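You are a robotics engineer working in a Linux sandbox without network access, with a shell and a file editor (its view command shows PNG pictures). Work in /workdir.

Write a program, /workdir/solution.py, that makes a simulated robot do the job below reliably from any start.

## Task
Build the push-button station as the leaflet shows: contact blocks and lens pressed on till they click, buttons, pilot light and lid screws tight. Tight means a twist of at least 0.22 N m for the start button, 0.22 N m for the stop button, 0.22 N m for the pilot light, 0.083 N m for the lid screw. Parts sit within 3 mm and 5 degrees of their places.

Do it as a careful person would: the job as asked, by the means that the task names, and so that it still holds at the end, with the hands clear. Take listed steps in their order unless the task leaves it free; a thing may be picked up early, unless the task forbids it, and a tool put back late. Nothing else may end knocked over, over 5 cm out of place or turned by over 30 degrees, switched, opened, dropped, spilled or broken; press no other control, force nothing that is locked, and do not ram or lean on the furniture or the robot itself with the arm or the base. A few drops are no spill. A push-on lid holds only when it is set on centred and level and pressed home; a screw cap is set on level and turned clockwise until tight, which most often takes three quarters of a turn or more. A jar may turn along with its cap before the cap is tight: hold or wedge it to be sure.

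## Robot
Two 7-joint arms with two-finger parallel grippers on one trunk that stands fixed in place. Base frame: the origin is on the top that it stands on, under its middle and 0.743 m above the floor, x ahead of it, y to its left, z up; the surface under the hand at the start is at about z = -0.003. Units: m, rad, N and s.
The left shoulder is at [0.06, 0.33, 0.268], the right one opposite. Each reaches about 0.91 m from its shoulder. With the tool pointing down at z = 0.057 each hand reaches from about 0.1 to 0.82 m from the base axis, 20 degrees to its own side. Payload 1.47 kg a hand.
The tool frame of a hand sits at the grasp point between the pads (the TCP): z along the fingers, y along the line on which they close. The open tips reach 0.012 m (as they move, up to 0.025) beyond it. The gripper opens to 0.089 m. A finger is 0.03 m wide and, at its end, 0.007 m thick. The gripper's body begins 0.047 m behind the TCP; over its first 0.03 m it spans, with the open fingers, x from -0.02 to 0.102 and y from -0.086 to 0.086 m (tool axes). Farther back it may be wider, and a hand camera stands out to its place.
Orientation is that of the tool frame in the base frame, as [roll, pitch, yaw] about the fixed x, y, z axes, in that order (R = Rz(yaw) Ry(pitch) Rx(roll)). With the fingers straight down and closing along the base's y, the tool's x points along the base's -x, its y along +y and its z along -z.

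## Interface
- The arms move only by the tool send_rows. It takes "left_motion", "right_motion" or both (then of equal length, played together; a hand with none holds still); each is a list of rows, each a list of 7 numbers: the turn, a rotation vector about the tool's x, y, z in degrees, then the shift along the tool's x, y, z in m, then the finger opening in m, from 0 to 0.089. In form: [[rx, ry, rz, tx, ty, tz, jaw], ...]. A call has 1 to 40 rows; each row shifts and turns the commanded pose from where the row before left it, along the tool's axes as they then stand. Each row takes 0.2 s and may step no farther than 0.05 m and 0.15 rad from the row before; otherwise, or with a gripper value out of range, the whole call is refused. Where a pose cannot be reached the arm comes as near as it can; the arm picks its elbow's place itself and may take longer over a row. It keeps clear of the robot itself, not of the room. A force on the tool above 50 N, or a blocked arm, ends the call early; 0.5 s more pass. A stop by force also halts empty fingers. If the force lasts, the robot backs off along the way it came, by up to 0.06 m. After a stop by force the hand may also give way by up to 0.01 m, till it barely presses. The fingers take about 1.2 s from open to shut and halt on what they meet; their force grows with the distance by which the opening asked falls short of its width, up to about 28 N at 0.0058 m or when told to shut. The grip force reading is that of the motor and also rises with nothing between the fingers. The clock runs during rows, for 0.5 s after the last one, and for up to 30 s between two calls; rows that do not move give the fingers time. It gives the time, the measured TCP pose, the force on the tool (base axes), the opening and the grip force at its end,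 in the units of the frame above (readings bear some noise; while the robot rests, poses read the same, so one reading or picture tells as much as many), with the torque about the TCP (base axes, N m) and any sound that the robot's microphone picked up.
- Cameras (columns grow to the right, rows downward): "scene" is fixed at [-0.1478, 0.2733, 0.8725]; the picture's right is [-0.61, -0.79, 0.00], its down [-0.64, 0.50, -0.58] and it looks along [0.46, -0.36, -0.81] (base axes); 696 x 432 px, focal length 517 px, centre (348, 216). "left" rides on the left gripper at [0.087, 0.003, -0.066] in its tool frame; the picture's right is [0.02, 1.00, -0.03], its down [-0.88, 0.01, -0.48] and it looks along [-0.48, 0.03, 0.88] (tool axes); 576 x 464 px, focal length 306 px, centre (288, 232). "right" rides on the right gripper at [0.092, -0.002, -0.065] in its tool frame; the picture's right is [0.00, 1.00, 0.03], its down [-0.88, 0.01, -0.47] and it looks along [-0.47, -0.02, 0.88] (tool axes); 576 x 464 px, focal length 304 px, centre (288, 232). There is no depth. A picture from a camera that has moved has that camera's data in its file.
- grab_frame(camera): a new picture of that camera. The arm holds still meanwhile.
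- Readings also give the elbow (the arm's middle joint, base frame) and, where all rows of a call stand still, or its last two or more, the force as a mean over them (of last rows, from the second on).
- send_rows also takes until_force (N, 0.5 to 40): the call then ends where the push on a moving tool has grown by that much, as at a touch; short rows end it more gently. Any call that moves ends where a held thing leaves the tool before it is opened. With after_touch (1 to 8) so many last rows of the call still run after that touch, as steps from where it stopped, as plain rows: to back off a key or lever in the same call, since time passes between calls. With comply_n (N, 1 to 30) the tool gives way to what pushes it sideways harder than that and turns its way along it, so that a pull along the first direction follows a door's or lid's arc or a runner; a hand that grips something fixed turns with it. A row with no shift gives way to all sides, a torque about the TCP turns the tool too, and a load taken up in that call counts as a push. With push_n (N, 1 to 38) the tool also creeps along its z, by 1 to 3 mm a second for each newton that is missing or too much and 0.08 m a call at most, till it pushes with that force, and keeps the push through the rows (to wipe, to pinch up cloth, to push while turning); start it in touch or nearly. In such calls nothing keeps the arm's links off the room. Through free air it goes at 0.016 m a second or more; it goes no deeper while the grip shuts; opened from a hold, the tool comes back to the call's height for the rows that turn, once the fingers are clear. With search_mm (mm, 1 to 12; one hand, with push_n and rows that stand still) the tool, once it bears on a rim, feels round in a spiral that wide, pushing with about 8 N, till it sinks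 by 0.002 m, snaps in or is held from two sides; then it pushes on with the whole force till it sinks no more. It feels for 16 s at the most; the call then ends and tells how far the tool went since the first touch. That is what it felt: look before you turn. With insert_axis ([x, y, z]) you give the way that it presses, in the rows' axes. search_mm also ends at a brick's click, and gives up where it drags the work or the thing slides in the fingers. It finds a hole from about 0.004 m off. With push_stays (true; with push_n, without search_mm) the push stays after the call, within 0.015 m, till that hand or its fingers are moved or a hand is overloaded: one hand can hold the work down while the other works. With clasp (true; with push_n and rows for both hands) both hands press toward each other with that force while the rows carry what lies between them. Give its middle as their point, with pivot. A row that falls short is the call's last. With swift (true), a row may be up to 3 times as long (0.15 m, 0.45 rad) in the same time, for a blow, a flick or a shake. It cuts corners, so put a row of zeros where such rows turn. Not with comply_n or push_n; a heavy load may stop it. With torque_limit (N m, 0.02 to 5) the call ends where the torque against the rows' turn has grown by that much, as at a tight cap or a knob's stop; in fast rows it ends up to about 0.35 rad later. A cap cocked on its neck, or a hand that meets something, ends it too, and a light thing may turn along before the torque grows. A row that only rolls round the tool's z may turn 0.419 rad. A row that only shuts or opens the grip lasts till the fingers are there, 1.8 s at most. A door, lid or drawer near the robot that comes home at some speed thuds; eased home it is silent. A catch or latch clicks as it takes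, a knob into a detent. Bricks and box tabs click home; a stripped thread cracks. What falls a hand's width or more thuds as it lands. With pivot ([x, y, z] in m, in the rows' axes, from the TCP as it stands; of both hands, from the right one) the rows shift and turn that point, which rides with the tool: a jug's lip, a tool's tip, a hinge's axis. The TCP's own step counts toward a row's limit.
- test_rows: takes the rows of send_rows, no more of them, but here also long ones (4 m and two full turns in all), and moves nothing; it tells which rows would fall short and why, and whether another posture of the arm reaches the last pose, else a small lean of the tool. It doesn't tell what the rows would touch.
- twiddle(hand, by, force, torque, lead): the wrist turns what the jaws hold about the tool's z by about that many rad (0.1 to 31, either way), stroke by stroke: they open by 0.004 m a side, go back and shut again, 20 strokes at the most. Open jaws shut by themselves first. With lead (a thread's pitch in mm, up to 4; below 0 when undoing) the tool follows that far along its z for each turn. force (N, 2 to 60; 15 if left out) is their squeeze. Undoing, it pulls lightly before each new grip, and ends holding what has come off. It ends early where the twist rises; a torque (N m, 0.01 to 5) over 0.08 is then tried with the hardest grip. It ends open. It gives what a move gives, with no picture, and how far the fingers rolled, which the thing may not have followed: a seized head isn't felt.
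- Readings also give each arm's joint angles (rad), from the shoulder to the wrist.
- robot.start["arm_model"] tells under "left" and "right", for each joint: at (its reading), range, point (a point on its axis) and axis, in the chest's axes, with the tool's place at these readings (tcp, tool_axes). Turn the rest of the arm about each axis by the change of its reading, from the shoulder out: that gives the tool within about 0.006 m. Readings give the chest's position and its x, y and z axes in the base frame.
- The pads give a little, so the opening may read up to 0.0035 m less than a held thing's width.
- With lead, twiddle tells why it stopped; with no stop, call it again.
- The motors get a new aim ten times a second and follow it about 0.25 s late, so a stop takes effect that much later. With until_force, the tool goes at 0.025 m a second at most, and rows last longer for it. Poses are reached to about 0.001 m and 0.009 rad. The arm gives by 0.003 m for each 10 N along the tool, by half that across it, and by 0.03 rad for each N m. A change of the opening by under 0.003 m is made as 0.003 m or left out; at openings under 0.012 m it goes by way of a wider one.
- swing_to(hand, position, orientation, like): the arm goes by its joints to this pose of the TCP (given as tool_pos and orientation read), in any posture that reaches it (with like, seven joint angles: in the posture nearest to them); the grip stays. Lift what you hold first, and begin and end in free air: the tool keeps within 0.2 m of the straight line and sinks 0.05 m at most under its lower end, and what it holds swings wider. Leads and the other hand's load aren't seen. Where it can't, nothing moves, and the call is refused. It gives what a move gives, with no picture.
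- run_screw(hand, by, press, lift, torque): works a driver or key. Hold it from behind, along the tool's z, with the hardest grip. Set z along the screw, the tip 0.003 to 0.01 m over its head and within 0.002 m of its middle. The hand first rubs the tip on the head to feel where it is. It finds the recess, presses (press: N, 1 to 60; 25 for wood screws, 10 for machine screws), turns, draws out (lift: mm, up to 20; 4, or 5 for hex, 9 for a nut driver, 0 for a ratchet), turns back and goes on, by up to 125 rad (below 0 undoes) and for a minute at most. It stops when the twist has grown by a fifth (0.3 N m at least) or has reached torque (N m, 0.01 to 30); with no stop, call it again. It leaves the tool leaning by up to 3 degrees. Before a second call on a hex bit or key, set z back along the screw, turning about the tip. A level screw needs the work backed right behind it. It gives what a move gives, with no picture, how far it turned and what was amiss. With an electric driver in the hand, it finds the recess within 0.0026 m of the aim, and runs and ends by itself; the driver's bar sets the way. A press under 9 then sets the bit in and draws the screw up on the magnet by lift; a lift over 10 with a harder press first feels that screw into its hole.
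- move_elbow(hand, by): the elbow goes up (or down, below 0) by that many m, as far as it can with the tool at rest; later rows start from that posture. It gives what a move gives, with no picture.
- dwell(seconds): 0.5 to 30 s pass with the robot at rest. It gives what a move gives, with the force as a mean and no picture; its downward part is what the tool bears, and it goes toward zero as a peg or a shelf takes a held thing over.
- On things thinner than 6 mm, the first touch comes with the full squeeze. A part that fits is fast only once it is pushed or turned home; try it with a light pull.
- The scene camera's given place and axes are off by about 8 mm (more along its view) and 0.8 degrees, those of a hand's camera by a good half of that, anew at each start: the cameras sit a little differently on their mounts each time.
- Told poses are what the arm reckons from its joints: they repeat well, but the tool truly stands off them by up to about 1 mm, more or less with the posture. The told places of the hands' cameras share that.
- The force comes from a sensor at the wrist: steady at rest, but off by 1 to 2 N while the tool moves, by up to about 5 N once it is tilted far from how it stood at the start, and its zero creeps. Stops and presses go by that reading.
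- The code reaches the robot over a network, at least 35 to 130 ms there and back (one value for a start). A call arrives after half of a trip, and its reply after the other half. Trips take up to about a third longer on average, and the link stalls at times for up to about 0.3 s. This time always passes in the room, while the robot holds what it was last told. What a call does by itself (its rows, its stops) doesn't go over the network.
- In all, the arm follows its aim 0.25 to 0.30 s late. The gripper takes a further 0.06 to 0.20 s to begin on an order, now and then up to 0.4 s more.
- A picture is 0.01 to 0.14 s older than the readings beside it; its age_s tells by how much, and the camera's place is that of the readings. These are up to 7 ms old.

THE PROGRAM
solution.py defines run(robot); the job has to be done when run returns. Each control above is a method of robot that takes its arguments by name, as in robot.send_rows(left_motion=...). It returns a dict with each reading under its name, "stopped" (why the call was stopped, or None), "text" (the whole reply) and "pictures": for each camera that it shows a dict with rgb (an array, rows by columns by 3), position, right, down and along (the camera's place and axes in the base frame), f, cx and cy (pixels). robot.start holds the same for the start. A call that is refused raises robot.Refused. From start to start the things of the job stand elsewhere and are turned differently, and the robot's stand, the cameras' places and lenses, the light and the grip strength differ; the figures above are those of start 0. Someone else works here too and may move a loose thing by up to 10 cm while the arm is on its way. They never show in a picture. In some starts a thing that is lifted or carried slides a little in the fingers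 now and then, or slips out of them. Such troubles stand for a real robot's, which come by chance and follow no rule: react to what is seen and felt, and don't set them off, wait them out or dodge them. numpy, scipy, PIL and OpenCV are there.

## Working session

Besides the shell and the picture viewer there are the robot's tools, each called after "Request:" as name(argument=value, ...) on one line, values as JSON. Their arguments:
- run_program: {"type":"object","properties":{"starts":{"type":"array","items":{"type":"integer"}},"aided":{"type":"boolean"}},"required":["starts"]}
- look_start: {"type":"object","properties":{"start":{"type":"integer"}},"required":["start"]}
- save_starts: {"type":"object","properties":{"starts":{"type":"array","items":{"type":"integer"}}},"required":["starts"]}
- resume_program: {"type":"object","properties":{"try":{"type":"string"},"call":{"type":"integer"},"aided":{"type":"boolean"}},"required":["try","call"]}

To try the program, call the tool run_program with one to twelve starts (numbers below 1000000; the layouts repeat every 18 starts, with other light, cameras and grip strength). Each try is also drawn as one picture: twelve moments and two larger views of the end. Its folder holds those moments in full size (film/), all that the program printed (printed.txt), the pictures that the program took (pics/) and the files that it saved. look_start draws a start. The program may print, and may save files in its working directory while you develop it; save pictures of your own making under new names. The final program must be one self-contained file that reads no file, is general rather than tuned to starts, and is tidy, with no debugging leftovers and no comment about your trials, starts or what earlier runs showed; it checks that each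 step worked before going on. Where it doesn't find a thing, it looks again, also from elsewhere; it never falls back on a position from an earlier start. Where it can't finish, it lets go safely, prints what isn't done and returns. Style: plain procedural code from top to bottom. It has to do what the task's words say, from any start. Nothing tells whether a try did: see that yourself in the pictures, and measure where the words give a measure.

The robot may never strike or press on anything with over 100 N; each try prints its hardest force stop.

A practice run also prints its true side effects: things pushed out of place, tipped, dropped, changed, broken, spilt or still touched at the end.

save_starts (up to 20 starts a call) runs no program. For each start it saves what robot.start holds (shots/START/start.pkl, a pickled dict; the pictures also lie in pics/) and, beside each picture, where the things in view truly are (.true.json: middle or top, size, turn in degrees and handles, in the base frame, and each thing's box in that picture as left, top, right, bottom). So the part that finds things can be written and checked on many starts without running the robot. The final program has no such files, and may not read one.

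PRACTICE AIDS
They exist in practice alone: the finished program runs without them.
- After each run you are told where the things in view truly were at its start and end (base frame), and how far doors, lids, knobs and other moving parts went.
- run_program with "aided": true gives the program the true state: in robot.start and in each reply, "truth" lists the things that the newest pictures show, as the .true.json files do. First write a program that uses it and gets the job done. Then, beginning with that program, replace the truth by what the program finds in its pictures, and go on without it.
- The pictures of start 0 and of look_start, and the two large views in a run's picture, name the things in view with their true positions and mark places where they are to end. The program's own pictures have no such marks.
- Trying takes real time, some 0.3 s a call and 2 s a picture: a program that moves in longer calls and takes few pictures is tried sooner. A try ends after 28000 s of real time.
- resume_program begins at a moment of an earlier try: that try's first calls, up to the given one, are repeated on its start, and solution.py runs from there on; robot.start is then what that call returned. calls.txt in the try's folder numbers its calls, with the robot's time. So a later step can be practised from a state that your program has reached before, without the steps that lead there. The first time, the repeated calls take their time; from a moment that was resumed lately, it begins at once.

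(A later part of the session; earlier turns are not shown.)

```bash
cd /workdir && cat src/p4_motion.py
```

```text
# ---------------------------------------------------------------- arms: kinematics and room

def load_arms(start):
    chest, axes = np.array(start["chest position"]), np.array(start["chest axes"]).T
    S["arm"] = {}
    for hand in HANDS:
        model = start["arm_model"][hand]
        S["arm"][hand] = {"at": np.array(model["at"]), "range": np.array(model["range"]),
                          "point": np.array(model["point"]) @ axes.T + chest, "axis": unit(model["axis"]) @ axes.T,
                          "tcp": axes @ model["tcp"] + chest, "R": spin(rotvec(axes @ np.array(model["tool_axes"]).T))}


def shoulder(hand):
    return S["arm"][hand]["point"][0]


def other_hand(hand):
    return HANDS[1 - HANDS.index(hand)]


def forward(hand, q):
    """Tool places, tool axes, joint points and joint axes for an array of postures."""
    arm = S["arm"][hand]
    R, t, points, axes = np.tile(np.eye(3), (len(q), 1, 1)), np.zeros((len(q), 3)), [], []
    for i, (point, axis) in enumerate(zip(arm["point"], arm["axis"])):
        points.append(R @ point + t)
        axes.append(R @ axis)
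        R = R @ spin(np.outer(q[:, i] - arm["at"][i], axis))
        t = points[-1] - R @ point
    return R @ arm["tcp"] + t, R @ arm["R"], np.stack(points, 1), np.stack(axes, 1)


def inverse(hand, p, R, q, rounds=30):
    """Postures with a high elbow for arrays of poses, starting from q, and what they miss by."""
    low, high = S["arm"][hand]["range"].T + [[0.1], [-0.1]]
    low[5], low[6], high[6] = 0.15, low[6] - 0.04, high[6] + 0.04
    for k in range(rounds):
        p0, R0, points, axes = forward(hand, q)
        miss = np.c_[p - p0, 0.3 * rotvec(R @ R0.transpose(0, 2, 1))][..., None]
        JT = np.concatenate([np.cross(axes, p0[:, None] - points), 0.3 * axes], 2)
        drift = (-q * [0, 0, 0.3, 0, 0.05, 0, 0] * (k < rounds - 5))[..., None]
        for _ in range(2):
            J = JT.transpose(0, 2, 1)
            step = (drift + JT @ np.linalg.solve(J @ JT + 1e-4 * np.eye(6), miss - J @ drift))[..., 0]
            JT = JT * ~((q <= low) & (step < 0) | (q >= high) & (step > 0))[..., None]
        q = np.clip(q + step / np.maximum(1, np.abs(step).max(1, keepdims=True) / 0.5), low, high)
    return q, norm(miss[..., 0])


def strain(hand, q):
    """A cost that grows as postures near a joint's stop, a stretched arm or a straight wrist."""
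    low, high = S["arm"][hand]["range"].T
    slack = np.minimum(q - low, high - q)
    return (np.sum(np.maximum(0.45 - slack, 0) ** 2, 1) * 12 + np.abs(q[:, 2]) + 0.25 * np.abs(q[:, 4])
            + 0.08 * np.abs(q[:, 6]) + 4 * np.maximum(0.9 - q[:, 3], 0) + 3 * np.maximum(0.45 - q[:, 5], 0)
            + np.maximum(-0.9 - q[:, 1], 0) + np.maximum(np.abs(q[:, 4]) - 1.3, 0))


def postures(hand, poses):
    """The easiest posture for each pose and its cost, which is infinite out of reach."""
    p, R = (np.array([pose[k] for pose in poses]) for k in (0, 1))
    wrist = p - 0.25 * R[:, :, 2] - shoulder(hand)
    swivel = np.arctan2(wrist[:, 1], wrist[:, 0]) * np.sign(S["arm"][hand]["axis"][0][2])
    seeds = np.repeat([[0, 0, 0, 2, 0, 1.2, roll] for roll in (-2.0, 0.0, 2.0)], len(p), axis=0)
    seeds[:, 0] = np.tile(swivel, 3)
    q, miss = inverse(hand, np.tile(p, (3, 1)), np.tile(R, (3, 1, 1)), seeds)
    cost = np.where(miss < 0.5 * MM, strain(hand, q), np.inf).reshape(3, -1)
    return q.reshape(3, -1, 7)[cost.argmin(0), np.arange(len(p))], cost.min(0)


def gripper_boxes(jaw):
    """Low and high corners of the boxes that hold one half of the gripper, in tool axes."""
    w, t = jaw / MM / 2, pad_tip(jaw) / MM
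    return np.array([[(-15.7, w, -47), (15.7, w + 7, t + 1)], [(-7.5, w, -47), (7.5, w + 14, t - 14)],
                     [(-19, w, -47), (19, w + 28, t - 38)], [(-20, 0, -80), (20, max(w + 42, 60), -47)],
                     [(20, 0, -140), (102, 24, -47)], [(-40, 0, -150), (40, 60, -77)],
                     [(-46, 0, -290), (46, 46, -150)]]) * MM


def lowest(boxes, up):
    """The least height of the gripper's boxes over the tool point, for an upward way in tool axes."""
    ups = np.array([up, up * [1, -1, 1]])[:, None]
    return np.minimum(boxes[:, 0] * ups, boxes[:, 1] * ups).sum(-1).min()


def over_table(p, R, jaw):
    return p[2] - S["table"] + lowest(gripper_boxes(jaw)[2:], R[2])


def clearance(p, R, jaw, cloud):
    """The gripper's distance from the cloud and the wall; the table counts for all but the fingers."""
    boxes, (normal, distance) = gripper_boxes(jaw), S["wall"]
    least = min(over_table(p, R, jaw), distance - p @ normal + lowest(boxes, -normal @ R) - 0.05)
    local = (cloud - p) @ R
    local[:, 1] = np.abs(local[:, 1])
    local = local[(local[:, 1] < 0.13) & (np.abs(local[:, 0] - 0.03) < 0.12) & (local[:, 2] < 0.07)]
    for k, (low, high) in enumerate(boxes):
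        out = np.maximum(low - local, local - high)
        gap = norm(np.maximum(out, 0)).min(initial=0.04)
        least = min(least, gap if k < 3 else gap - 4 * MM)
    return min(least, 0.036)


def spine(hand, q):
    """Points along the arm from the wrist to the elbow."""
    points = forward(hand, q[None])[2][0]
    return points[5] + np.linspace(0, 1, 6)[:, None] * (points[3] - points[5])


def arm_clearance(hand, q, cloud):
    """The forearm's distance from the table, the wall, the cloud, the mast and the other arm's shoulder."""
    points = spine(hand, q)
    tall = cloud[cloud[:, 2] > points[:, 2].min() - 0.11]
    wall = S["wall"][1] - (points @ S["wall"][0]).max() - 0.03
    posts = norm((points[:, None] - [0 * EZ, shoulder(other_hand(hand))])[..., :2]) - [0.03, 0.09]
    return min(norm(tall[:, None] - points).min(initial=1.0), points[:, 2].min() - S["table"], wall, posts.min()) - 0.06


def placed(without=()):
    """The parts whose places are known and that are in no hand; what is seated goes with the base."""
    parts = [part for part in S["parts"] if part["t"] is not None and "held" not in part
             and not any(part is other for other in without)]
    return [part for part in parts if not part.get("seated") or parts[0] is S["base"]]


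def obstacles(without=(), coarse=False):
    """Points on the fixtures, on the placed parts and on the hand that holds the station."""
    cloud = np.vstack([S["fixtures"]] + [to_world(part, part["shape"]["cloud"]) for part in placed(without)]
                      + ([S["brace"]["cloud"]] if S["brace"] else []))
    if coarse:
        cell = np.floor(cloud / 0.012).astype(np.int64) @ [1, 1000, 1000000]
        cloud = cloud[np.unique(cell, return_index=True)[1]]
    return cloud


# ---------------------------------------------------------------- arms: moves

def forget(part):
    """Notes that the part is no longer where it was thought to be."""
    part.update(hint=middle(part), t=None, seated=False)
    part.pop("held", None)


def command(control, **arguments):
    """Calls the robot and follows what the hands hold."""
    reply = S["last"] = getattr(S["robot"], control)(**arguments)
    S["heard"] += str(reply.get("heard", ""))
    for part in S["parts"]:
        if "held" in part:
            hold(part["held"], part, *part["in hand"])
            if "left the tool" in str(reply["stopped"]) or reading(part["held"], "width") < part["width"] - 4 * MM:
                forget(part)
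                raise RuntimeError(f"the {part['kind']} slipped out of the fingers")
    return reply


def hold(hand, part, offset, axes):
    """Notes how the part sits in the hand."""
    p, R = tool(hand)
    part.update({"held": hand, "in hand": (offset, axes), "t": p + R @ offset, "R": R @ axes})


def reading(hand, name):
    return np.array(S["last"][f"{hand}_{name}"], float)


def tool(hand):
    return reading(hand, "tool_pos"), Rotation.from_euler("xyz", reading(hand, "orientation")).as_matrix()


def aim(hand):
    """The pose from which the next row starts: the last one asked, unless the free tool reads otherwise."""
    (p, R), (p0, R0) = tool(hand), S["aim"].get(hand, tool(hand))
    if norm(reading(hand, "force")) > 2.5:
        return p0, R0
    if norm(p - p0) > 1.3 * MM or norm(rotvec(R0.T @ R)) > 0.012:
        return p, R
    return p0 + 0.3 * (p - p0), R0 @ spin(0.3 * rotvec(R0.T @ R))


def send(hand, rows, **options):
    for first in range(0, len(rows), 40):
        motion = [[float(value) for value in row] for row in rows[first:first + 40]]
        reply = command("send_rows", **{f"{hand}_motion": motion}, **options)
        if reply["stopped"] or "push_n" in options:
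            S["aim"].pop(hand, None)
        if reply["stopped"]:
            break
    return reply


def hold_still(hand, rows=1, **options):
    return send(hand, [[0] * 6 + [S["jaw"][hand]]] * rows, **options)


def set_jaw(hand, jaw):
    S["jaw"][hand] = float(np.clip(jaw, 0, OPEN))
    hold_still(hand)
    return float(reading(hand, "width"))


def move(hand, p, R=None, step=0.035, **options):
    """Takes the tool along a straight line."""
    p0, R0 = aim(hand)
    twist = np.zeros(3) if R is None else rotvec(R0.T @ R)
    count = int(np.ceil(max(norm(p - p0) / step, norm(twist) / 0.13, 1)))
    rows = [[*np.degrees(twist / count), *((p - p0) @ R0 @ spin(twist * k / count) / count), S["jaw"][hand]]
            for k in range(count)]
    S["aim"][hand] = p, R0 if R is None else R
    return send(hand, rows, **options)


def line_poses(start, end, gap=0.03):
    twist = rotvec(start[1].T @ end[1])
    shares = np.linspace(0, 1, int(max(norm(end[0] - start[0]) / gap, norm(twist) / 0.25)) + 2)
    return start[0] + np.outer(shares, end[0] - start[0]), start[1] @ spin(np.outer(shares, twist))


def follow(hand, q, start, end):
    """The posture in which a straight move ends, or None where the arm cannot follow it."""
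    for p, R in zip(*line_poses(start, end, 0.06)):
        q, miss = inverse(hand, p[None], R[None], q[None], 8)
        q = q[0]
        if miss[0] > MM:
            return None
    return q


def path_clearance(hand, places, axes, cloud):
    """The least room that the gripper and what it holds have along these poses."""
    least = min(clearance(p, R, max(S["jaw"][hand], 0.04), cloud) for p, R in zip(places, axes))
    for part in S["parts"]:
        if part.get("held") == hand:
            offset, axes_in_hand = part["in hand"]
            points = to_world({**part, "t": offset, "R": axes_in_hand}, part["shape"]["outline"])
            for p, R in zip(places, axes):
                world = points @ R.T + p
                near = cloud[(cloud[:, 2] > world[:, 2].min() - 0.04) & (norm(cloud - p) < 0.2)]
                least = min(least, norm(near[:, None] - world).min(initial=1.0) - 0.008, world[:, 2].min() - S["table"])
    return least


def raised(hand, pose, q, height):
    """The pose lifted to a height, rolled away from the wrist's stop and drawn in where the arm is too short."""
    p, R, arm = vec(*pose[0][:2], max(pose[0][2], height)), pose[1], S["arm"][hand]
    rise = p[2] - pose[0][2]
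    roll = np.clip(np.clip(q[6], -2.7, 2.7) - q[6], -4 * rise, 4 * rise)
    wrist = p - 0.25 * R[:, 2] - shoulder(hand)
    excess = norm(wrist[:2]) - np.sqrt(max(0.68 ** 2 - wrist[2] ** 2, 0.01))
    return p - unit(wrist * [1, 1, 0]) * np.clip(excess, 0, rise), R @ spin(roll * arm["axis"][6] @ arm["R"])


def swing_clearance(hand, q0, q1, cloud):
    path = q0 + np.outer(np.linspace(0, 1, int(np.abs(q1 - q0).max() / 0.12) + 4), q1 - q0)
    places, axes = forward(hand, path)[:2]
    return min(path_clearance(hand, places, axes, cloud), min(arm_clearance(hand, q, cloud) for q in path[::2]),
               places[:, 2].min() - S["table"] - 0.04)


def work_with(hand):
    """Clears the other hand away and takes over the table's height as this hand reckons it."""
    if S["working"] != hand:
        if not S["brace"]:
            park(S["working"])
        step = S["level"].get(hand, S["table"]) - S["table"]
        for part in placed():
            part["t"] = part["t"] + EZ * step
        S.update(working=hand, table=S["table"] + step)


def travel(hand, p, R):
    """Takes the hand from free air to a pose in free air, over whatever stands between."""
    work_with(hand)
    need(fly(hand, p, R), f"the {hand} arm did not get through")


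def park(hand):
    """Takes the hand out to its side or, where the wall is near, up beside its shoulder."""
    side, (normal, distance) = np.sign(shoulder(hand)[1]), S["wall"]
    room = distance - shoulder(hand) @ normal - 0.19
    azimuth, out = side * 80, vec(0.34, 0, 0.08)
    if room < 0.25:
        azimuth, out = heading(normal) - side * np.degrees(np.arccos(np.clip(room / 0.26, -1, 1))), vec(0.26, 0, 0.2)
    fly(hand, shoulder(hand) + turn(EZ, azimuth) @ out, pointing_down(azimuth))


def swing(hand, q, pose, splits=2):
    """Goes by the joints to a posture; a swing that is refused is tried in halves."""
    try:
        command("swing_to", hand=hand, position=pose[0].tolist(), like=q.tolist(),
                orientation=Rotation.from_matrix(pose[1]).as_euler("xyz").tolist())
    except S["robot"].Refused:
        half = (reading(hand, "joint angles") + q) / 2
        between = [value[0] for value in forward(hand, half[None])[:2]]
        return splits > 0 and swing(hand, half, between, splits - 1) and swing(hand, q, pose, splits - 1)
    S["aim"][hand] = pose
    return not S["last"]["stopped"]


def fly(hand, p, R):
    cloud, start, q0 = obstacles(coarse=True), tool(hand), reading(hand, "joint angles")
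    q1 = postures(hand, [(p, R)])[0][0]
    if norm(p - start[0]) < 0.15 and norm(rotvec(start[1].T @ R)) < 0.6:
        places, axes = line_poses(start, (p, R), 0.015)
        q = follow(hand, q0, start, (p, R))
        room = min(0.02, 0.8 * path_clearance(hand, places[[0, -1]], axes[[0, -1]], cloud))
        if q is not None and np.abs(q - q1).max() < 0.5 and path_clearance(hand, places, axes, cloud) >= room:
            return not move(hand, p, R)["stopped"]
    for height in S["table"] + np.array([0.09, 0.12, 0.15, 0.19, 0.25, 0.32, 0.39]):
        q0 = reading(hand, "joint angles")
        over_start, over_goal = raised(hand, tool(hand), q0, height), raised(hand, (p, R), q1, height)
        qa, qb = follow(hand, q0, tool(hand), over_start), follow(hand, q1, (p, R), over_goal)
        if qb is None or swing_clearance(hand, q0 if qa is None else qa, qb, cloud) < (0.018 if height < 0.35 else 0):
            continue
        if norm(over_start[0] - tool(hand)[0]) > 5 * MM and move(hand, *over_start)["stopped"]:
            return False
        if swing(hand, qb, over_goal):
            if norm(over_goal[0] - p) > 2 * MM:
                move(hand, p, R)
            return not S["last"]["stopped"] and norm(tool(hand)[0] - p) < 0.01
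        if S["last"]["stopped"]:
            return False
    return False
```

```bash
cd /workdir && cat src/p5_survey.py
```

```text
# ---------------------------------------------------------------- maps of the table

def cell_points(z=0.0):
    return np.dstack(np.meshgrid(np.arange(MAP_SIZE[0]), np.arange(MAP_SIZE[1]), [0])) * CELL + vec(*MAP_CORNER, z)


def on_map(view, image, z):
    """The image as it falls on the map's cells at this height."""
    camera = np.array([[view["f"], 0, view["mid"][0]], [0, view["f"], view["mid"][1]], [0, 0, 1]]) @ view["C"].T
    warp = camera @ np.c_[EX * CELL, EY * CELL, vec(*MAP_CORNER, z) - view["c"]]
    ahead = warp[2, 0] * np.arange(MAP_SIZE[0]) + warp[2, 1] * np.arange(MAP_SIZE[1])[:, None] + warp[2, 2] > 0
    return cv2.warpPerspective(image, warp, MAP_SIZE, flags=cv2.INTER_NEAREST | cv2.WARP_INVERSE_MAP) * ahead


def cell_of(points):
    index = np.clip(np.round((points[..., :2] - MAP_CORNER) / CELL).astype(int), 0, np.array(MAP_SIZE) - 1)
    return index[..., 1], index[..., 0]


def disc(cells):
    return cv2.getStructuringElement(cv2.MORPH_ELLIPSE, (2 * cells + 1, 2 * cells + 1))


def plain_patches(view):
    """Labels the smooth patches whose tint is near the table's; the wall is one of them."""
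    tone = cv2.GaussianBlur(tones(view), (0, 0), 2)
    slope = np.hypot(*(cv2.Sobel(tone[..., 2], cv2.CV_32F, k, 1 - k) for k in (0, 1))) / 8
    plain = (norm(tone[..., :2] - S["tint"][view["hand"]]) < 0.15) & (slope < 0.013) & (paint(view) > 0)
    return cv2.connectedComponents(cv2.erode(np.uint8(plain), disc(3)), connectivity=4, ltype=cv2.CV_16U)[1]


def find_wall(views):
    """Grows the known table top; the wall rises at that edge of it which has plain surface beyond."""
    points, top = cell_points(), S["home"]
    patches = [on_map(view, plain_patches(view), S["table"]) * (norm(points - view["c"]) < 1.0) for view in views]
    bare = [on_map(view, paint(view), S["table"]) & bit("table") > 0 for view in views]
    plain = sum(labels > 0 for labels in patches)
    for _ in range(4):
        votes = 0
        for labels, mask in zip(patches, bare):
            known = np.bincount(labels[top & mask], minlength=labels.max() + 1) / (np.bincount(labels.ravel()) + 1)
            votes = votes + ((known > 0.04)[labels] & mask & (labels > 0))
        pieces = cv2.connectedComponents(cv2.erode(np.uint8(S["home"] | (votes > 0.5 * plain)), disc(1)))[1]
        top = pieces == np.median(pieces[S["home"]])
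    S["top"] = top
    top, plain = (points[::3, ::3][mask[::3, ::3]] for mask in (top, plain > 0))
    best = -1
    for azimuth in range(-75, 76):
        normal = turn(EZ, azimuth)[:, 0]
        edge = np.percentile(top @ normal, 99.8)
        score = np.sum(top @ normal > edge - 0.05) * (50 + np.sum(np.abs(plain @ normal - edge - 0.1) < 0.08))
        if score > best:
            best, S["wall"] = score, (normal, edge + 0.012)


def carve(view):
    """Lowers the height map wherever the view looks through to the bare table."""
    bare = cv2.erode(np.uint8(paint(view) & bit("table") > 0), disc(1))
    for height in LAYERS:
        clear = on_map(view, bare, S["table"] + height) > 0
        S["height"][clear] = np.minimum(S["height"][clear], height)
        if abs(height - 0.15) < MM:
            S["aloft"] &= ~clear


def colour_votes(views, colours, z):
    """Per cell, the share of the views that show these colours at this height; near views count more."""
    votes, seen = np.zeros((2,) + MAP_SIZE[::-1], np.float32)
    for view in views:
        x, y = (np.float32(MAP_CORNER[k] + CELL * np.arange(MAP_SIZE[k]) - view["c"][k]) for k in (0, 1))
        weight = np.maximum(x ** 2 + y[:, None] ** 2 + np.float32(view["c"][2] ** 2), 0.14) ** -2
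        flat = on_map(view, paint(view), z)
        votes += weight * np.mean([flat & bit(colour) > 0 for colour in colours], 0, np.float32)
        seen += weight * (flat > 0)
    return votes / np.maximum(seen, 1e-6)


# ---------------------------------------------------------------- finding parts

def views_of(point, views, most):
    """The nearest views that have the point in sight."""
    showing = [view for view in views if unblocked(view, point + lattice([EX, EY], [0.01] * 2, 0.01)).all()]
    return sorted(showing, key=lambda view: norm(view["c"] - point))[:most]


def main_colour(kind):
    marks = {"base": "black", "lid": "yellow", "box": "yellow", "lens": "amber", "screw": "metal", "start": "green",
             "stop": "red", "pilot": "white", "driver": "red"}
    return marks.get(kind.split()[0], kind.split()[0])


def likely_places(kind, way, views, allowed):
    """Where patches of the kind's colour and size show in the views."""
    body = resting(kind, way, np.zeros(3))
    shape = body["shape"]
    marked = (shape["colour"] == COLOURS.index(main_colour(kind))) & ((shape["normal"] @ way.T)[:, 2] > 0.5)
    top = to_world(body, shape["skin"][marked] if marked.any() else shape["skin"])
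    colours = {"white": ("white", "bright", "bright")}.get(main_colour(kind), [main_colour(kind)])
    votes = colour_votes(views, colours, np.median(top[:, 2])) * allowed
    if kind == "screw":
        votes *= cv2.dilate(opened(S["height"] > 0, 4), disc(1)) == 0
    width = max(0.7 * np.sqrt(top[:, :2].var(0).sum()) / CELL, 1.5)
    soft = cv2.GaussianBlur(votes, (0, 0), width)
    halo = cv2.GaussianBlur(votes, (0, 0), 2.5 * width)
    peaks = (soft == cv2.dilate(soft, disc(int(width)))) & (soft > 0.1) & (halo < 0.75 * soft)
    return cell_points(middle(body)[2])[peaks][np.argsort(-(soft - 1.7 * halo)[peaks])]


def search(kind, way, place, views, span=None, others=()):
    """The best fit of a part that rests this way near the place, with its mark."""
    size = norm(np.ptp(S["shapes"][kind]["cloud"], axis=0))
    span = span or 0.006 + 0.15 * size
    shifts = lattice([EX, EY], [span] * 2, max(span / 9, 1.2 * MM))
    trials = []
    for yaw in np.arange(0, 1 if is_round(kind) and abs(way[2, 2]) > 0.99 else 360, 4 if size > 0.1 else 12):
        body = resting(kind, turn(EZ, yaw) @ way, place)
        shift, score = best_shift(body, views, shifts, 2.0, others)
        trials.append((score, {**body, "t": body["t"] + shift}))
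    scores = np.array([score for score, _ in trials])
    peaks = np.flatnonzero((scores >= np.roll(scores, 1)) & (scores >= np.roll(scores, -1)))
    fits = [refine(trials[k][1], views, ON_TABLE, others) for k in peaks[np.argsort(-scores[peaks])][:4]]
    return max(({**fit, "mark": judge(fit, views, others)} for fit in fits), key=lambda fit: fit["mark"])


def is_large(kind):
    return kind in ("base", "lid", "box")


def convincing(fit):
    return fit["mark"] > (0.2 if is_large(fit["kind"]) else 0.26)


def overlap(a, b):
    """The larger share of either body's outline points that lie within the other."""
    return max(inside(one["shape"], to_body(one, to_world(two, two["shape"]["cloud"][::5])), 1.5 * MM).mean()
               for one, two in ((a, b), (b, a)))


def rated(fit, views):
    """The fit with its merit, which is its mark less what other things right beside it make doubtful.
    A plate that shows no lettering lies on its face."""
    if family(fit["kind"]) == "plate" and fit["R"][2, 2] > 0:
        strip = to_world(fit, (lattice([EX, EY], [11, 2.5], 0.7) + vec(0, -24, 4)) * MM)
        if np.mean([np.log(sample(view["soft"], project(view, strip)).mean(1) + 6).std() for view in views]) < 0.045:
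            fit = {**fit, "t": to_world(fit, 4 * MM * EZ), "R": fit["R"] @ turn(EY, 180)}
    return {**fit, "merit": fit["mark"] * (0.2 + 0.8 * surround(fit, views, "table") ** 2)}


def sightings(kind, ways, views, allowed, most):
    """Fits of this kind at the likeliest places that no other part takes, the best first."""
    found, allowed = [], allowed & (cv2.dilate(footprints(placed()), disc(2)) == 0)
    for way in ways:
        for place in likely_places(kind, way, views, allowed)[:most]:
            near = views_of(place, views, 3)
            if near:
                found.append(rated(search(kind, way, place, near), near))
    distinct = []
    for fit in sorted(found, key=lambda fit: -fit["merit"]):
        if all(overlap(fit, other) < 0.4 for other in distinct + placed()):
            distinct.append(fit)
    return distinct


def filled(mask):
    """The cells within the outline of the mask."""
    cells = np.zeros(MAP_SIZE[::-1], np.uint8)
    return cv2.fillConvexPoly(cells, cv2.convexHull(cv2.findNonZero(np.uint8(mask))), 1) if mask.any() else cells


def table_top():
    return filled(S["top"]) > 0


def open_ground():
    """The table top within reach, but for the robot's feet and the leaflet."""
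    points, covered = cell_points()[..., :2], (S["height"] > 0) & table_top()
    leaflet = opened(covered & (points @ S["wall"][0][:2] > S["wall"][1] - 0.3), 35)
    leaflet = cv2.dilate(cv2.dilate(leaflet, disc(17)) & opened(covered, 12), disc(7))
    distances = [norm(points - foot[:2]) for foot in (*map(shoulder, HANDS), 0 * EZ)]
    return (cv2.erode(filled(S["top"]), disc(8)) > leaflet) & (np.min(distances, 0) > 0.065) & (np.min(distances, 0) < 0.88)


def find_parts(views):
    """Takes the parts that the views leave no doubt about; the colourful ones come first."""
    allowed = open_ground()
    kinds = {part["kind"] for part in S["parts"] if part["t"] is None} - {"driver"}
    for kind in sorted(kinds, key=lambda kind: (main_colour(kind) not in HUES, is_round(kind), kind)):
        wanted = [part for part in S["parts"] if part["kind"] == kind and part["t"] is None]
        for part, fit in zip(wanted, sightings(kind, resting_ways(kind)[:1], views, allowed, 16 if kind == "screw" else 8)):
            if fit["merit"] > max(0.26, 0.85 * fit["mark"] * (family(kind) == "plate")):
                part.update(fit)


def footprints(parts):
    mask = np.zeros(MAP_SIZE[::-1], np.uint8)
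    for part in parts:
        cells = np.int32(cell_of(to_world(part, part["shape"]["cloud"]))[::-1]).T.copy()
        cv2.fillConvexPoly(mask, cv2.convexHull(cells), 1)
    return mask


def opened(mask, cells):
    return cv2.morphologyEx(np.uint8(mask), cv2.MORPH_OPEN, disc(cells))


def map_fixtures():
    """Points on all that stands on the table but the parts: stands, the screwdriver, the leaflet and the robot."""
    parts, points = footprints(part for part in placed() if part is not S["driver"]), cell_points()
    standing, from_wall = (S["height"] > 0.006) & table_top(), S["wall"][1] - points @ S["wall"][0]
    cores = opened(standing & (cv2.dilate(parts, disc(4)) == 0), 3)
    height = S["height"] * standing * cv2.dilate(cores, disc(4)) * (cv2.dilate(parts, disc(1)) == 0)
    S["height"][(height == 0) & (cv2.dilate(parts, disc(8)) > 0)] = 0
    handle = cv2.dilate(opened(S["aloft"] & (height > 0.03), 3), disc(2)) > 0
    low = (cv2.dilate(np.uint8(handle), disc(22)) == 0) & S["wooden"]
    height[low] = np.minimum(height[low], 0.025)
    height[handle] = np.maximum(height[handle], 0.23)
    if "stand" in S:
        around = norm((points - S["stand"]["t"])[..., :2]) < 0.07
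        height[around] = np.minimum(height[around], 0.075)
    leaflet = opened((height > 0) & (from_wall > 0) & (from_wall < 0.3), 35)
    if leaflet.any():
        foot = np.percentile(from_wall[leaflet > 0], 99.5) + 0.006
        face = (cv2.dilate(leaflet, disc(18)) > 0) & (from_wall < foot)
        height[face] = np.minimum(S["height"] * (height > 0), 2.4 * (foot - from_wall))[face]
    for hand in HANDS:
        out = (points - shoulder(hand))[..., :2]
        height[np.abs(out).max(-1) < 0.08] = 0.003 * (height > 0)[np.abs(out).max(-1) < 0.08]
        height[norm(out) < 0.066] = LAYERS[-1]
    height[norm(points) < 0.056] = LAYERS[-1]
    clouds = []
    for low, high in zip(LAYERS, LAYERS[1:]):
        above = np.uint8(height > low + MM)
        outer = (above > cv2.erode(above, disc(2))) | (above > 0) & (height < high + MM)
        gap = 2 if low < 0.06 else 4
        clouds.append(points[::gap, ::gap][outer[::gap, ::gap]] + EZ * (S["table"] + high - 2 * MM))
    S["fixtures"], S["taken"] = np.vstack(clouds), (height > 0) | ~table_top()


# ---------------------------------------------------------------- looking around

def snap(hand):
    picture = S["robot"].grab_frame(camera=hand)["pictures"][hand]
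    return make_view(picture, hand, tool(hand), float(reading(hand, "width")))


def camera_pose(hand, target, distance, R):
    """The tool pose with these axes whose camera has the target in its middle."""
    place, along = S["camera"][hand]
    return target - R @ (place + distance * along), R


def learn_tint(hand, views):
    """The table's tint in this hand's camera, from the ground between the shoulders and the hands."""
    points = cell_points(S["table"])[S["home"]][::20]
    seen = np.vstack([sample(tones(view), project(view, points[unblocked(view, points)]))[:, :2] for view in views])
    tint = np.median(seen, 0)
    for radius in (0.15, 0.08, 0.06):
        tint = np.median(seen[norm(seen - tint) < max(radius, np.percentile(norm(seen - tint), 10))], 0)
    S["tint"][hand] = tint


def begin(robot):
    S.update(robot=robot, last=robot.start, scale=1.0, table=-0.005, working="left", camera={}, aim={},
             tint={}, level={}, jaw={hand: OPEN for hand in HANDS}, mount={hand: np.zeros(6) for hand in HANDS},
             wall=(EX, 0.55), shapes=kit_shapes(), height=np.full(MAP_SIZE[::-1], LAYERS[-1], np.float32),
             aloft=np.ones(MAP_SIZE[::-1], bool), brace=None, heard="", avoid=[], shaken=False)
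    S["steps"] = [[{"kind": kind, "seat": vec(*seat)} for kind, *seat in step] for step in STEPS]
    S["base"], S["driver"] = {"kind": "base"}, {"kind": "driver"}
    S["parts"] = [S["base"], *sum(S["steps"], []), S["driver"]]
    for part in S["parts"]:
        part.update(shape=S["shapes"][part["kind"]], t=None)
    load_arms(robot.start)
    corners = []
    for hand in HANDS:
        picture, (p, R) = robot.start["pictures"][hand], tool(hand)
        S["camera"][hand] = ((picture["position"] - p) @ R, picture["along"] @ R)
        corners += [shoulder(hand) * [1, 0.6, 0] + 0.04 * EX, 0.75 * p]
    S["ahead"] = (tool("left")[0] + tool("right")[0]) / 2
    home = cv2.convexHull(np.int32(cell_of(np.array(corners))[::-1]).T.copy())
    S["home"] = cv2.fillConvexPoly(np.zeros(MAP_SIZE[::-1], np.uint8), home, 1) > 0
    S["fixtures"] = lattice([EX, EY], [0.6, 0.8], 0.03) + vec(0.5, 0, 0.25)


def look_around(hand):
    """Pictures all round from near the hand's start; they also show how its camera sits."""
    p, R = tool(hand)
    out = (p - shoulder(hand)) * [1, 1, 0]
    move(hand, vec(*p[:2], max(p[2], 0.36)))
    place, views = vec(*(shoulder(hand) + unit(out) * min(norm(out), 0.36))[:2], 0.36), []
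    side = np.sign(np.cross(out, R[:, 0])[2])
    for roll, jaw in ((135, OPEN), (45, 0.05), (-45, 0.015), (-135, OPEN)):
        S["jaw"][hand] = jaw
        move(hand, place, pointing_down(heading(out) + side * roll))
        views.append(snap(hand))
    rough_mount(hand, views)
    for view in views:
        set_mount(view, S["mount"][hand])
    learn_tint(hand, views)
    return views


def view_from(hand, target, distance, leans, azimuths=range(0, 360, 30)):
    """A picture with the target in its middle, from the easiest of these poses; None if there is none."""
    choices = [(azimuth, lean) for azimuth in azimuths for lean in leans]
    poses = [camera_pose(hand, target, distance, pointing_down(*choice)) for choice in choices]
    q, cost = postures(hand, poses)
    cost += [0.04 * abs(lean - leans[0]) + 0.2 * norm(rotvec(R.T @ tool(hand)[1])) for (_, lean), (_, R) in zip(choices, poses)]
    cloud = obstacles(coarse=True)
    for k in np.argsort(cost)[:np.isfinite(cost).sum()]:
        if min(path_clearance(hand, *zip(poses[k]), cloud), arm_clearance(hand, q[k], cloud)) > 0.02:
            work_with(hand)
            return snap(hand) if fly(hand, *poses[k]) else None
    return None


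def close_ups(hand, target, distance, leans=(0, 14, -10, 28), count=3):
    """Pictures of the target from all round."""
    sector = 360 // count
    views = [view_from(hand, target, distance, leans, range(first, first + sector - 30, 20)) for first in range(0, 360, sector)]
    return [view for view in views if view]


def nearest_hand(point):
    return min(HANDS, key=lambda hand: norm(point - shoulder(hand)))


def sweep(offset):
    """Pictures straight down on the table, in rows along the wall."""
    normal, distance = S["wall"]
    along = np.cross(EZ, normal)
    centre = S["ahead"] @ along
    spots = [normal * (distance - back - offset) + along * (centre + side + offset) + 0.41 * EZ
             for side in (0.42, 0.21, 0, -0.21, -0.42) for back in (0.26, 0.5)]
    views, top = [], table_top()
    for hand in sorted(HANDS, key=lambda hand: hand != S["working"]):
        for spot in spots:
            if nearest_hand(spot) == hand and top[cell_of(spot)]:
                views.append(view_from(hand, spot, 0, (28, 14, 0)))
    return [view for view in views if view]


def calibrate(views):
    """Finds the lid and the base, and from them the kit's scale, the table's height and the cameras' seats."""
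    base, (lid,) = S["base"], S["steps"][2]
    base["t"] = lid["t"] = None
    fits = []
    for S["scale"] in (0.95, 1.0, 1.05):
        fits += [(fit["mark"], S["scale"], fit) for fit in sightings("lid", [np.eye(3)], views, open_ground(), 2)]
    need(fits, "the lid was not found")
    _, S["scale"], fit = max(fits, key=lambda entry: entry[0])
    lid.update(fit)
    fine_mount(nearest_hand(lid["t"]), views, [lid], (6, 4, 3, 2, 2, 1))
    S["table"] = lid["t"][2]
    fits = sightings("base", [np.eye(3)], views, open_ground(), 3)
    need(fits, "the base was not found")
    base.update(fits[0])
    map_fixtures()
    scales = []
    for hand in sorted(HANDS, key=lambda hand: hand != nearest_hand(lid["t"])):
        near = min((lid, base), key=lambda part: norm(part["t"] - shoulder(hand)) + 0.25 * (part is base))
        close = close_ups(hand, middle(near), 0.2) or close_ups(hand, middle(near), 0.33, (28, -14, 42))
        need(close, "there is no view of the station")
        views += close
        for _ in range(2):
            fit = search(near["kind"], np.eye(3), middle(near), close)
            if fit["mark"] > judge(near, close):
                near.update(fit)
            fine_mount(hand, views, [base, lid])
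        need(judge(near, close) > 0.25, f"the {near['kind']} was not found")
        S["table"] = S["level"][hand] = near["t"][2]
        scales += [S["scale"]] * len(close) * (2 if near is lid else 1)
    S["scale"] = np.mean(scales)
    base["t"][2] = lid["t"][2] = S["table"]


def propped(fit, views, others):
    """Fits near this one in which the part lies on or against something."""
    tips = [np.eye(3)] + [turn(turn(EZ, k) @ np.cross(EZ, fit["R"][:, 1] + 0.01 * EX), 14) for k in range(0, 360, 90)]
    found, centre = [], middle(fit)
    for tip in tips[:1 if is_round(fit["kind"]) else 5]:
        body = {**fit, "R": tip @ fit["R"], "t": centre + tip @ (fit["t"] - centre) + 5 * MM * EZ}
        body = refine(body, views, LOOSE, others, reaches=(12, 10, 8, 6, 4, 3, 2, 2))
        tilted = angle_between(body["R"][2], fit["R"][2]) > 3.5 and (fit["kind"] == "driver" or not is_round(fit["kind"]))
        if to_world(body, body["shape"]["cloud"])[:, 2].min() - S["table"] > (-2.5 if tilted else 2.5) * MM:
            found.append({**body, "mark": judge(body, views, others) - 0.05})
    return found


def inspect(kind, place):
    """The best fit, in close-ups, of a part of this kind near the place; None if there is no view of it."""
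    hand, distance = nearest_hand(place), 0.24 if is_large(kind) or kind == "driver" else 0.17
    views = close_ups(hand, place, distance) or close_ups(hand, place, distance + 0.1, (14, 28, -14, 42))
    others = [part for part in placed() if norm(middle(part) - place) < 0.12]
    near, fits = norm((cell_points() - place)[..., :2]) < 0.03, []
    for k, way in enumerate(resting_ways(kind)[:1 if family(kind) == "plate" else 3] if views else []):
        fit = search(kind, way, [*likely_places(kind, way, views, near), place][0], views, others=others)
        fits += [{**fit, "mark": fit["mark"] - 0.02 * k} for fit in [fit] + propped(fit, views, others)]
    return rated(max(fits, key=lambda fit: fit["mark"]), views) if fits else None


def pick_out(part, views, allowed):
    """Checks the likeliest sightings of the part from near by and takes the best, if it convinces."""
    kind, fits = part["kind"], []
    for sighting in sightings(kind, resting_ways(kind), views, allowed, 12 if kind == "screw" else 5)[:3]:
        if sighting["merit"] > 0.06 and all(fit["merit"] < 0.3 and fit["mark"] < 0.5 for fit in fits):
            fit = inspect(kind, middle(sighting))
            if fit and fit["mark"] > 0.3 and all(overlap(fit, other) < 0.4 for other in placed()):
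                fits.append(fit)
    if fits:
        part.update(max(fits, key=lambda fit: fit["mark"] + fit["merit"]))
        map_fixtures()


def look_for(part):
    """Finds a part whose place is not known: where it was last seen, then all over the table."""
    if part["t"] is None and "hint" in part:
        place = vec(*part["hint"][:2], S["table"])
        near = norm(cell_points(S["table"]) - place) < 0.25
        pick_out(part, close_ups(nearest_hand(place), place, 0.3, (14, 28, 0, -14)), open_ground() & near)
    for offset in (0.04, -0.06):
        if part["t"] is None:
            pick_out(part, sweep(offset), open_ground())
    need(part["t"] is not None, f"the {part['kind']} was not found")


def survey():
    """Finds the wall, the fixtures and the parts."""
    views = look_around("left") + look_around("right")
    find_wall(views)
    park("right")
    for offset in (0, 0.08, -0.08):
        views += sweep(offset)
        find_wall(views)
        for view in views:
            carve(view)
        S["wooden"] = cv2.dilate(opened(colour_votes(views, ["wood"], S["table"] + 0.01) > 0.6, 3), disc(10)) > 0
        if attempt(calibrate, views):
            break
    need(len(S["level"]) == 2, "the base and the lid were not found")
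    find_parts(views)
    map_fixtures()
    for part in reversed(S["parts"][:-1]):
        if part["t"] is None:
            pick_out(part, views, open_ground())
    S["handles"] = likely_places("driver", np.eye(3), views, cv2.dilate(np.uint8(S["aloft"]), disc(5)) * open_ground())
```

```bash
cd /workdir && cat src/p6_handle.py
```

```text
# ---------------------------------------------------------------- choosing grips
# A grip holds the tool's pose in the part's frame. A floor is a plane in that frame, as an upward
# way and a height, that the fingertips must stay above.

def floor_under(body):
    """The floor that a body rests on."""
    return body["R"][2], (body["shape"]["cloud"] @ body["R"][2]).min() * S["scale"] + 0.9 * MM


def grips(kind, floors):
    """The grips that cover most of a face of the part and keep the fingertips above the floors."""
    found, scale, ups = [], S["scale"], np.array([up for up, _ in floors])
    turning, offsets = (ups @ ups[0]).min() < 0.7, (0, -4, 4) if family(kind) in ("block", "grommet") else (0,)
    for axis, width, half, foot, top in grip_faces(kind, ups[0]):
        if np.abs(ups @ axis).max() > 0.45:
            continue
        centre = vec(*S["shapes"][kind]["middle"][:2], (foot + top) / 2 * MM) * scale
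        face = lattice([np.cross(axis, EZ), EZ], [half, (top - foot) / 2], 0.7) * MM * scale
        width, down = width * MM * scale, -unit(ups[-1] - axis * (axis @ ups[-1]))
        for lean in range(-80, 81, 8) if turning else (0, -12, 12, -24, 24, -40, 40):
            ahead = turn(axis, lean) @ down
            if (ups @ ahead).max() > -0.12:
                continue
            side, slides = np.cross(axis, ahead), np.arange(-14, 14.1) * MM
            depths = np.full(len(slides), (face @ ahead).max() + 5 * MM)
            for up, height in floors:
                spare = (centre + np.outer(slides, side)) @ up - height - 15.7 * MM * abs(side @ up)
                depths = np.minimum(depths, (spare - (width / 2 + 7 * MM) * abs(axis @ up)) / -(ahead @ up))
            cover = np.minimum(14.6 * MM - np.abs(face @ side - slides[:, None]), depths[:, None] - MM - face @ ahead)
            cover = np.clip(cover / (2 * MM), 0, 1).mean(1)
            best = np.argmax(cover * (1 - 8 * np.abs(slides)))
            for k in {int(np.clip(best + offset, 0, len(slides) - 1)) for offset in offsets}:
                if cover[k] > (0.08 if turning and family(kind) != "plate" else 0.005):
                    p = centre + side * slides[k] + ahead * (depths[k] - pad_tip(width) - MM)
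                    cost = 0.6 * (1 - cover[k]) + 0.03 * abs(k - best) + (0 if turning else 0.04 * abs(lean))
                    found += [{"p": p, "R": np.c_[sign * side, sign * axis, ahead], "width": width, "cost": cost}
                              for sign in (1, -1)]
    return found


def fitting_grips(kind, floors):
    """The grips with which a part can go into its seat: from straight above, but for what is picked up lying."""
    return [grip for grip in grips(kind, floors) if kind in ("screw", "driver")
            or grip["R"][2, 2] < -0.999 and (family(kind) != "plate" or abs(grip["R"][1, 1]) > 0.9)]


def grip_pose(body, grip):
    return body["t"] + body["R"] @ grip["p"], body["R"] @ grip["R"]


def grip_costs(hand, choices, bodies, cloud):
    """Per grip and body: what reach and lack of room cost; infinite where it cannot be done."""
    poses = [grip_pose(body, grip) + (grip["width"] + 4 * MM,) for grip in choices for body in bodies]
    cost = np.array([0 if norm(p - 0.25 * R[:, 2] - shoulder(hand)) < 0.74 and over_table(p, R, jaw) > 6 * MM else np.inf
                     for p, R, jaw in poses], float)
    live = np.flatnonzero(cost == 0)
    for k, q, effort in zip(live, *postures(hand, [poses[k] for k in live])) if len(live) else ():
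        (p, R, jaw), room = poses[k], 0
        if np.isfinite(effort):
            near = cloud[np.abs(cloud[:, :2] - (p - 0.1 * R[:, 2])[:2]).max(1) < 0.22]
            room = min(clearance(p, R, jaw, near), clearance(p + 0.04 * EZ, R, jaw, near), arm_clearance(hand, q, cloud[::4]))
        cost[k] = effort + 1.5 * (1 - min(room / 0.015, 1)) ** 2 + 0.002 / room if room > 0.4 * MM else np.inf
        cost[k] += sum(2 * (side == hand and norm(p - p0) < 0.02 and np.sum(R * R0) > 2.9) for side, p0, R0 in S["avoid"])
    return cost.reshape(len(choices), len(bodies)) + [body.get("cost", 0) for body in bodies]


def carries(bodies, goals, choices, cloud):
    """For each body the cheapest carry to one of the goals: its cost, hand, grip and goal."""
    plans = [(np.inf, None, None, None)] * len(bodies)
    few, many = (bodies, goals) if len(bodies) <= len(goals) else (goals, bodies)
    for hand in HANDS if choices and few else ():
        first = grip_costs(hand, choices, few, cloud) + [[grip["cost"] + 0.4 * (hand != S["working"])] for grip in choices]
        kept = np.argsort(first.min(1))[:min(np.isfinite(first).any(1).sum(), max(200 // len(many), 8))]
        for k, second in zip(kept, grip_costs(hand, [choices[k] for k in kept], many, cloud)):
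            take, put = (first[k], second) if few is bodies else (second, first[k])
            plans = [min(plan, (cost + put.min(), hand, choices[k], goals[put.argmin()]), key=lambda plan: plan[0])
                     for plan, cost in zip(plans, take)]
    return plans


def free_room(part):
    """Per cell, the distance from all that stands on the table but the part."""
    return cv2.distanceTransform(np.uint8(~S["taken"] & (footprints(placed([part])) == 0)), cv2.DIST_L2, 5) * CELL


def stagings(part, way, hands):
    """Poses on clear places, well within reach of these hands, in which the part could be set down."""
    room, points = free_room(part), cell_points(S["table"])
    score = 10 * np.minimum(room, 0.1) - 0.5 * norm(points - middle(part)) - 0.5 * norm(points - S["base"]["t"])
    for hand in hands:
        score -= 8 * np.maximum(np.abs(norm(points[..., :2] - shoulder(hand)[:2]) - 0.42) - 0.12, 0)
    score[(room < 0.012 + norm(np.ptp(part["shape"]["cloud"], axis=0)) / 2)
          | (points @ S["wall"][0] > S["wall"][1] - 0.18)] = -np.inf
    bodies = []
    while len(bodies) < 24 + 12 * min(part.get("setbacks", 0), 2) and np.isfinite(score.max()):
        spot = points.reshape(-1, 3)[score.argmax()]
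        score[norm(points - spot) < 0.08] = -np.inf
        bodies += [resting(part["kind"], turn(EZ, yaw) @ way, spot) for yaw in range(0, 360, 30)]
    return bodies


def route(part):
    """The ways of resting that the part has to go through, from the last one back to its own."""
    kind = part["kind"]
    way = max(resting_ways(kind), key=lambda way: way[2] @ part["R"][2])
    if way[2, 2] > 0.9 or kind in ("screw", "driver"):
        return [way]
    halfway = turn(EX, 80) if family(kind) == "plate" else min(resting_ways(kind), key=lambda way: abs(way[2, 2]))
    return [np.eye(3), way] if way[2, 2] > -0.5 else [np.eye(3), halfway, way]


def next_carry(part, goals, floor):
    """The next carry of the part: to a goal if a grip allows it, else to a place with better grips."""
    kind, cloud, ways, allowed = part["kind"], obstacles([part]), route(part), fitting_grips
    hands = {nearest_hand(goals[0]["t"]), nearest_hand(part["t"])}
    if norm((goals[0]["t"] - shoulder(nearest_hand(part["t"])))[:2]) < 0.58 and not part.get("setbacks"):
        hands = {nearest_hand(part["t"])}
    for way in ways:
        if way is ways[-1]:
            direct = carries([part], goals, allowed(kind, [floor_under(part), floor]), cloud)[0]
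            if direct[0] < min((goal.get("cost", 0) for goal in goals), default=0) + 4.5:
                return direct
        bodies = stagings(part, way, hands)
        below = floor_under(resting(kind, way, EZ))
        costs = [plan[0] + 2 for plan in carries(bodies, goals, allowed(kind, [below, floor]), cloud)]
        goals = [{**body, "cost": cost} for body, cost in zip(bodies, costs) if cost < min(min(costs) + 2, 99)]
        floor, allowed = below, grips
    return min(direct, carries([part], goals, grips(kind, [floor_under(part), floor]), cloud)[0], key=lambda plan: plan[0])


# ---------------------------------------------------------------- taking and setting down

def in_sight_of(part):
    """The other parts that may hide some of this one."""
    return [other for other in S["parts"] if other is not part and other["t"] is not None
            and not (other["kind"] == "lid" and other.get("seated"))
            and norm(middle(other) - middle(part)) < (0.2 if is_large(other["kind"]) or is_large(part["kind"]) else 0.07)]


def seat_pose(part, over=0.0, yaw=0.0, aside=(0, 0)):
    """The part as it would stand in its seat, or so many mm over and beside it."""
    return {"kind": part["kind"], "shape": part["shape"], "R": S["base"]["R"] @ turn(EZ, yaw),
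            "t": to_world(S["base"], (part["seat"] + [*aside, over]) * MM)}


def follow_base():
    for part in S["parts"]:
        if part.get("seated") and S["base"]["t"] is not None:
            part.update(seat_pose(part))


def refit(part, views):
    """Fits a part on the table afresh; it has to lie about where it did."""
    others = in_sight_of(part)
    shift = best_shift(part, views, lattice([EX, EY], [5 * MM] * 2, 0.6 * MM), 1.5, others)[0]
    fits = [refine({**part, "t": part["t"] + k * shift}, views, ON_TABLE, others, reaches=(6, 4, 3, 2, 2, 1)) for k in (0, 1)]
    fit = max(({**fit, "mark": judge(fit, views, others)} for fit in fits), key=lambda fit: fit["mark"])
    if not convincing(fit):
        forget(part)
        raise RuntimeError(f"the {part['kind']} is not where it was")
    part.update(fit, R=spin(EZ * rotvec(fit["R"] @ part["R"].T)[2]) @ part["R"])
    follow_base()


def fit_in_hand(hand, part, view):
    """Fits the held part afresh. Its distance from the camera is left alone unless it has slid."""
    p, R = tool(hand)
    ray = unit(np.cross(np.cross(R[:, 1], middle(part) - view["c"]), R[:, 1]))
    frame, reaches, long = np.c_[np.cross(R[:, 1], ray), R[:, 1], ray], (6, 4, 3, 2, 2, 1), part is S["driver"]
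    free = (3 * MM, (1.5 if long else 0.3) * MM, 3 * MM, 0.02 if long else 0.005, 0.1, 0.005)
    fit = refine(part, [view], free if long else (1.5 * MM, 0.3 * MM, 0.02 * MM, 0.005, 0.03, 0.005), (), frame, reaches)
    trials = []
    for tip in (turn(R[:, 1], angle) for angle in range(-24, 25, 4)):
        pads = p + 0.015 * R[:, 2]
        body = {**part, "R": tip @ part["R"], "t": pads + tip @ (part["t"] - pads)}
        shift, score = best_shift(body, [view], lattice(R.T[::2], [9 * MM] * 2, MM), 1.5)
        trials.append((score, {**body, "t": body["t"] + shift}))
    slid = max((refine(body, [view], free, (), frame, reaches) for body in (fit, max(trials, key=lambda entry: entry[0])[1])),
               key=lambda body: judge(body, [view]))
    if norm(middle(slid) - middle(part)) > 1.8 * MM and judge(slid, [view]) > 1.12 * judge(fit, [view]) + 0.02:
        fit = slid
    hold(hand, part, (fit["t"] - p) @ R, R.T @ fit["R"])


def tool_for(part, goal):
    """The tool pose that brings the held part to the goal."""
    offset, axes = part["in hand"]
    R = goal["R"] @ axes.T
    return goal["t"] - R @ offset, R


def descend(hand, p, R, before=3 * MM, beyond=3 * MM, force=4.0):
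    """Goes down to the pose and a little beyond, the last bit slowly; tells whether it touched."""
    reply = move(hand, p + EZ * before, R, step=0.01, until_force=force + 3)
    if not reply["stopped"]:
        reply = move(hand, p - EZ * beyond, R, step=MM, until_force=force)
    return bool(reply["stopped"])


def rise(hand, height):
    return move(hand, aim(hand)[0] + EZ * height, step=0.02)


def pick(hand, part, grip, lift=0.05):
    p, R = grip_pose(part, grip)
    width, room = grip["width"], clearance(p, R, grip["width"], obstacles([part]))
    jaw = width + 2 * np.clip(room - 1.5 * MM, 2 * MM, 6 * MM)
    S["avoid"].append((hand, p, R))
    travel(hand, p + (lift + 0.015) * EZ, R)
    set_jaw(hand, jaw)
    if part is not S["driver"] or part["R"][2, 2] < 0.9:
        refit(part, [snap(hand)])
    p, R = grip_pose(part, grip)
    move(hand, p + (lift - 0.005) * EZ, R)
    growth, thin = (pad_tip(jaw) - pad_tip(width)) * R[2, 2], family(part["kind"]) in ("plate", "screw")
    if descend(hand, p, R, growth + 3 * MM, thin * (growth + 3.5 * MM)):
        move(hand, vec(*p[:2], tool(hand)[0][2] + growth + 0.7 * MM), R)
        part["t"] = part["t"] + EZ * thin * np.clip(tool(hand)[0][2] - p[2], -2 * MM, 1.5 * MM)
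    elif thin:
        move(hand, p, R)
    need(norm(tool(hand)[0] - p) < 3.5 * MM, f"the fingers did not get to the {part['kind']}")
    if abs(set_jaw(hand, 0) + MM - width) > 3 * MM:
        forget(part)
        raise RuntimeError(f"the fingers missed the {part['kind']}")
    p, R = tool(hand)
    offset = (part["t"] - p) @ R
    offset[1] = -(grip["p"] @ grip["R"])[1]
    part.update({"from": {"t": part["t"], "R": part["R"]}, "width": reading(hand, "width")})
    hold(hand, part, offset, grip["R"].T)
    need(not rise(hand, lift)["stopped"], f"the {part['kind']} did not come free")
    S["avoid"].pop()


def loosen(hand, gap=4 * MM):
    set_jaw(hand, reading(hand, "width") + 2 * gap + 1.5 * MM)


def let_go(hand, part, gap=4 * MM):
    del part["held"]
    loosen(hand, gap)


def set_down(hand, part, goal):
    p, R = tool_for(part, goal)
    S["avoid"].append((hand, p, R))
    travel(hand, p + 0.04 * EZ, R)
    fit_in_hand(hand, part, snap(hand))
    descend(hand, *tool_for(part, goal), beyond=4 * MM)
    need(norm(middle(part) - middle({**part, **goal})) < 8 * MM, f"something is in the way of the {part['kind']}")
    let_go(hand, part)
    part.update(t=vec(*part["t"][:2], goal["t"][2]), R=goal["R"])
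    follow_base()
    rise(hand, 0.06)
    S["avoid"].pop()
    refit(part, [snap(hand)])


def take(part, plan, lift=0.05):
    """Picks the part up as planned; gives the hand and the goal."""
    cost, hand, grip, goal = plan
    need(np.isfinite(cost), f"there is no grip for the {part['kind']}")
    level = S["table"]
    work_with(hand)
    pick(hand, part, grip, lift)
    return hand, {**goal, "t": goal["t"] + EZ * (S["table"] - level)}


def shift_to(part, goals):
    """Carries the part to one of these poses on the table."""
    need(goals, f"there is no room for the {part['kind']}")
    up, height = floor_under(part)
    choices = sum((grips(part["kind"], [(up, height + more), floor_under(goals[0])]) for more in (0, 4.5 * MM)), [])
    hand, goal = take(part, carries([part], goals, choices, obstacles([part]))[0])
    set_down(hand, part, goal)


def uncover(part, cramped):
    """Sets aside a part that lies on this one or, if it is cramped, close beside it."""
    for other in sorted(placed([part, S["base"], S["driver"]]), key=lambda other: norm(middle(other) - middle(part))):
        shared = np.sum(cv2.dilate(footprints([part]), disc(12 * cramped)) & footprints([other]))
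        if shared > 6 and not other.get("seated") and (cramped or middle(other)[2] > middle(part)[2] + MM):
            return shift_to(other, stagings(other, route(other)[-1], [nearest_hand(other["t"])]))


def fetch(part, goals, floor):
    """Gets the part into a hand with a grip that suits one of the goals; gives the hand and that goal's turn."""
    uncover(part, False)
    for _ in range(6):
        plan = next_carry(part, goals, (EZ, floor * MM * S["scale"]))
        if not np.isfinite(plan[0]):
            uncover(part, True)
        hand, goal = take(part, plan)
        if "yaw" in goal:
            return hand, goal["yaw"]
        set_down(hand, part, goal)
    raise RuntimeError(f"no grip of the {part['kind']} suits its seat")
```

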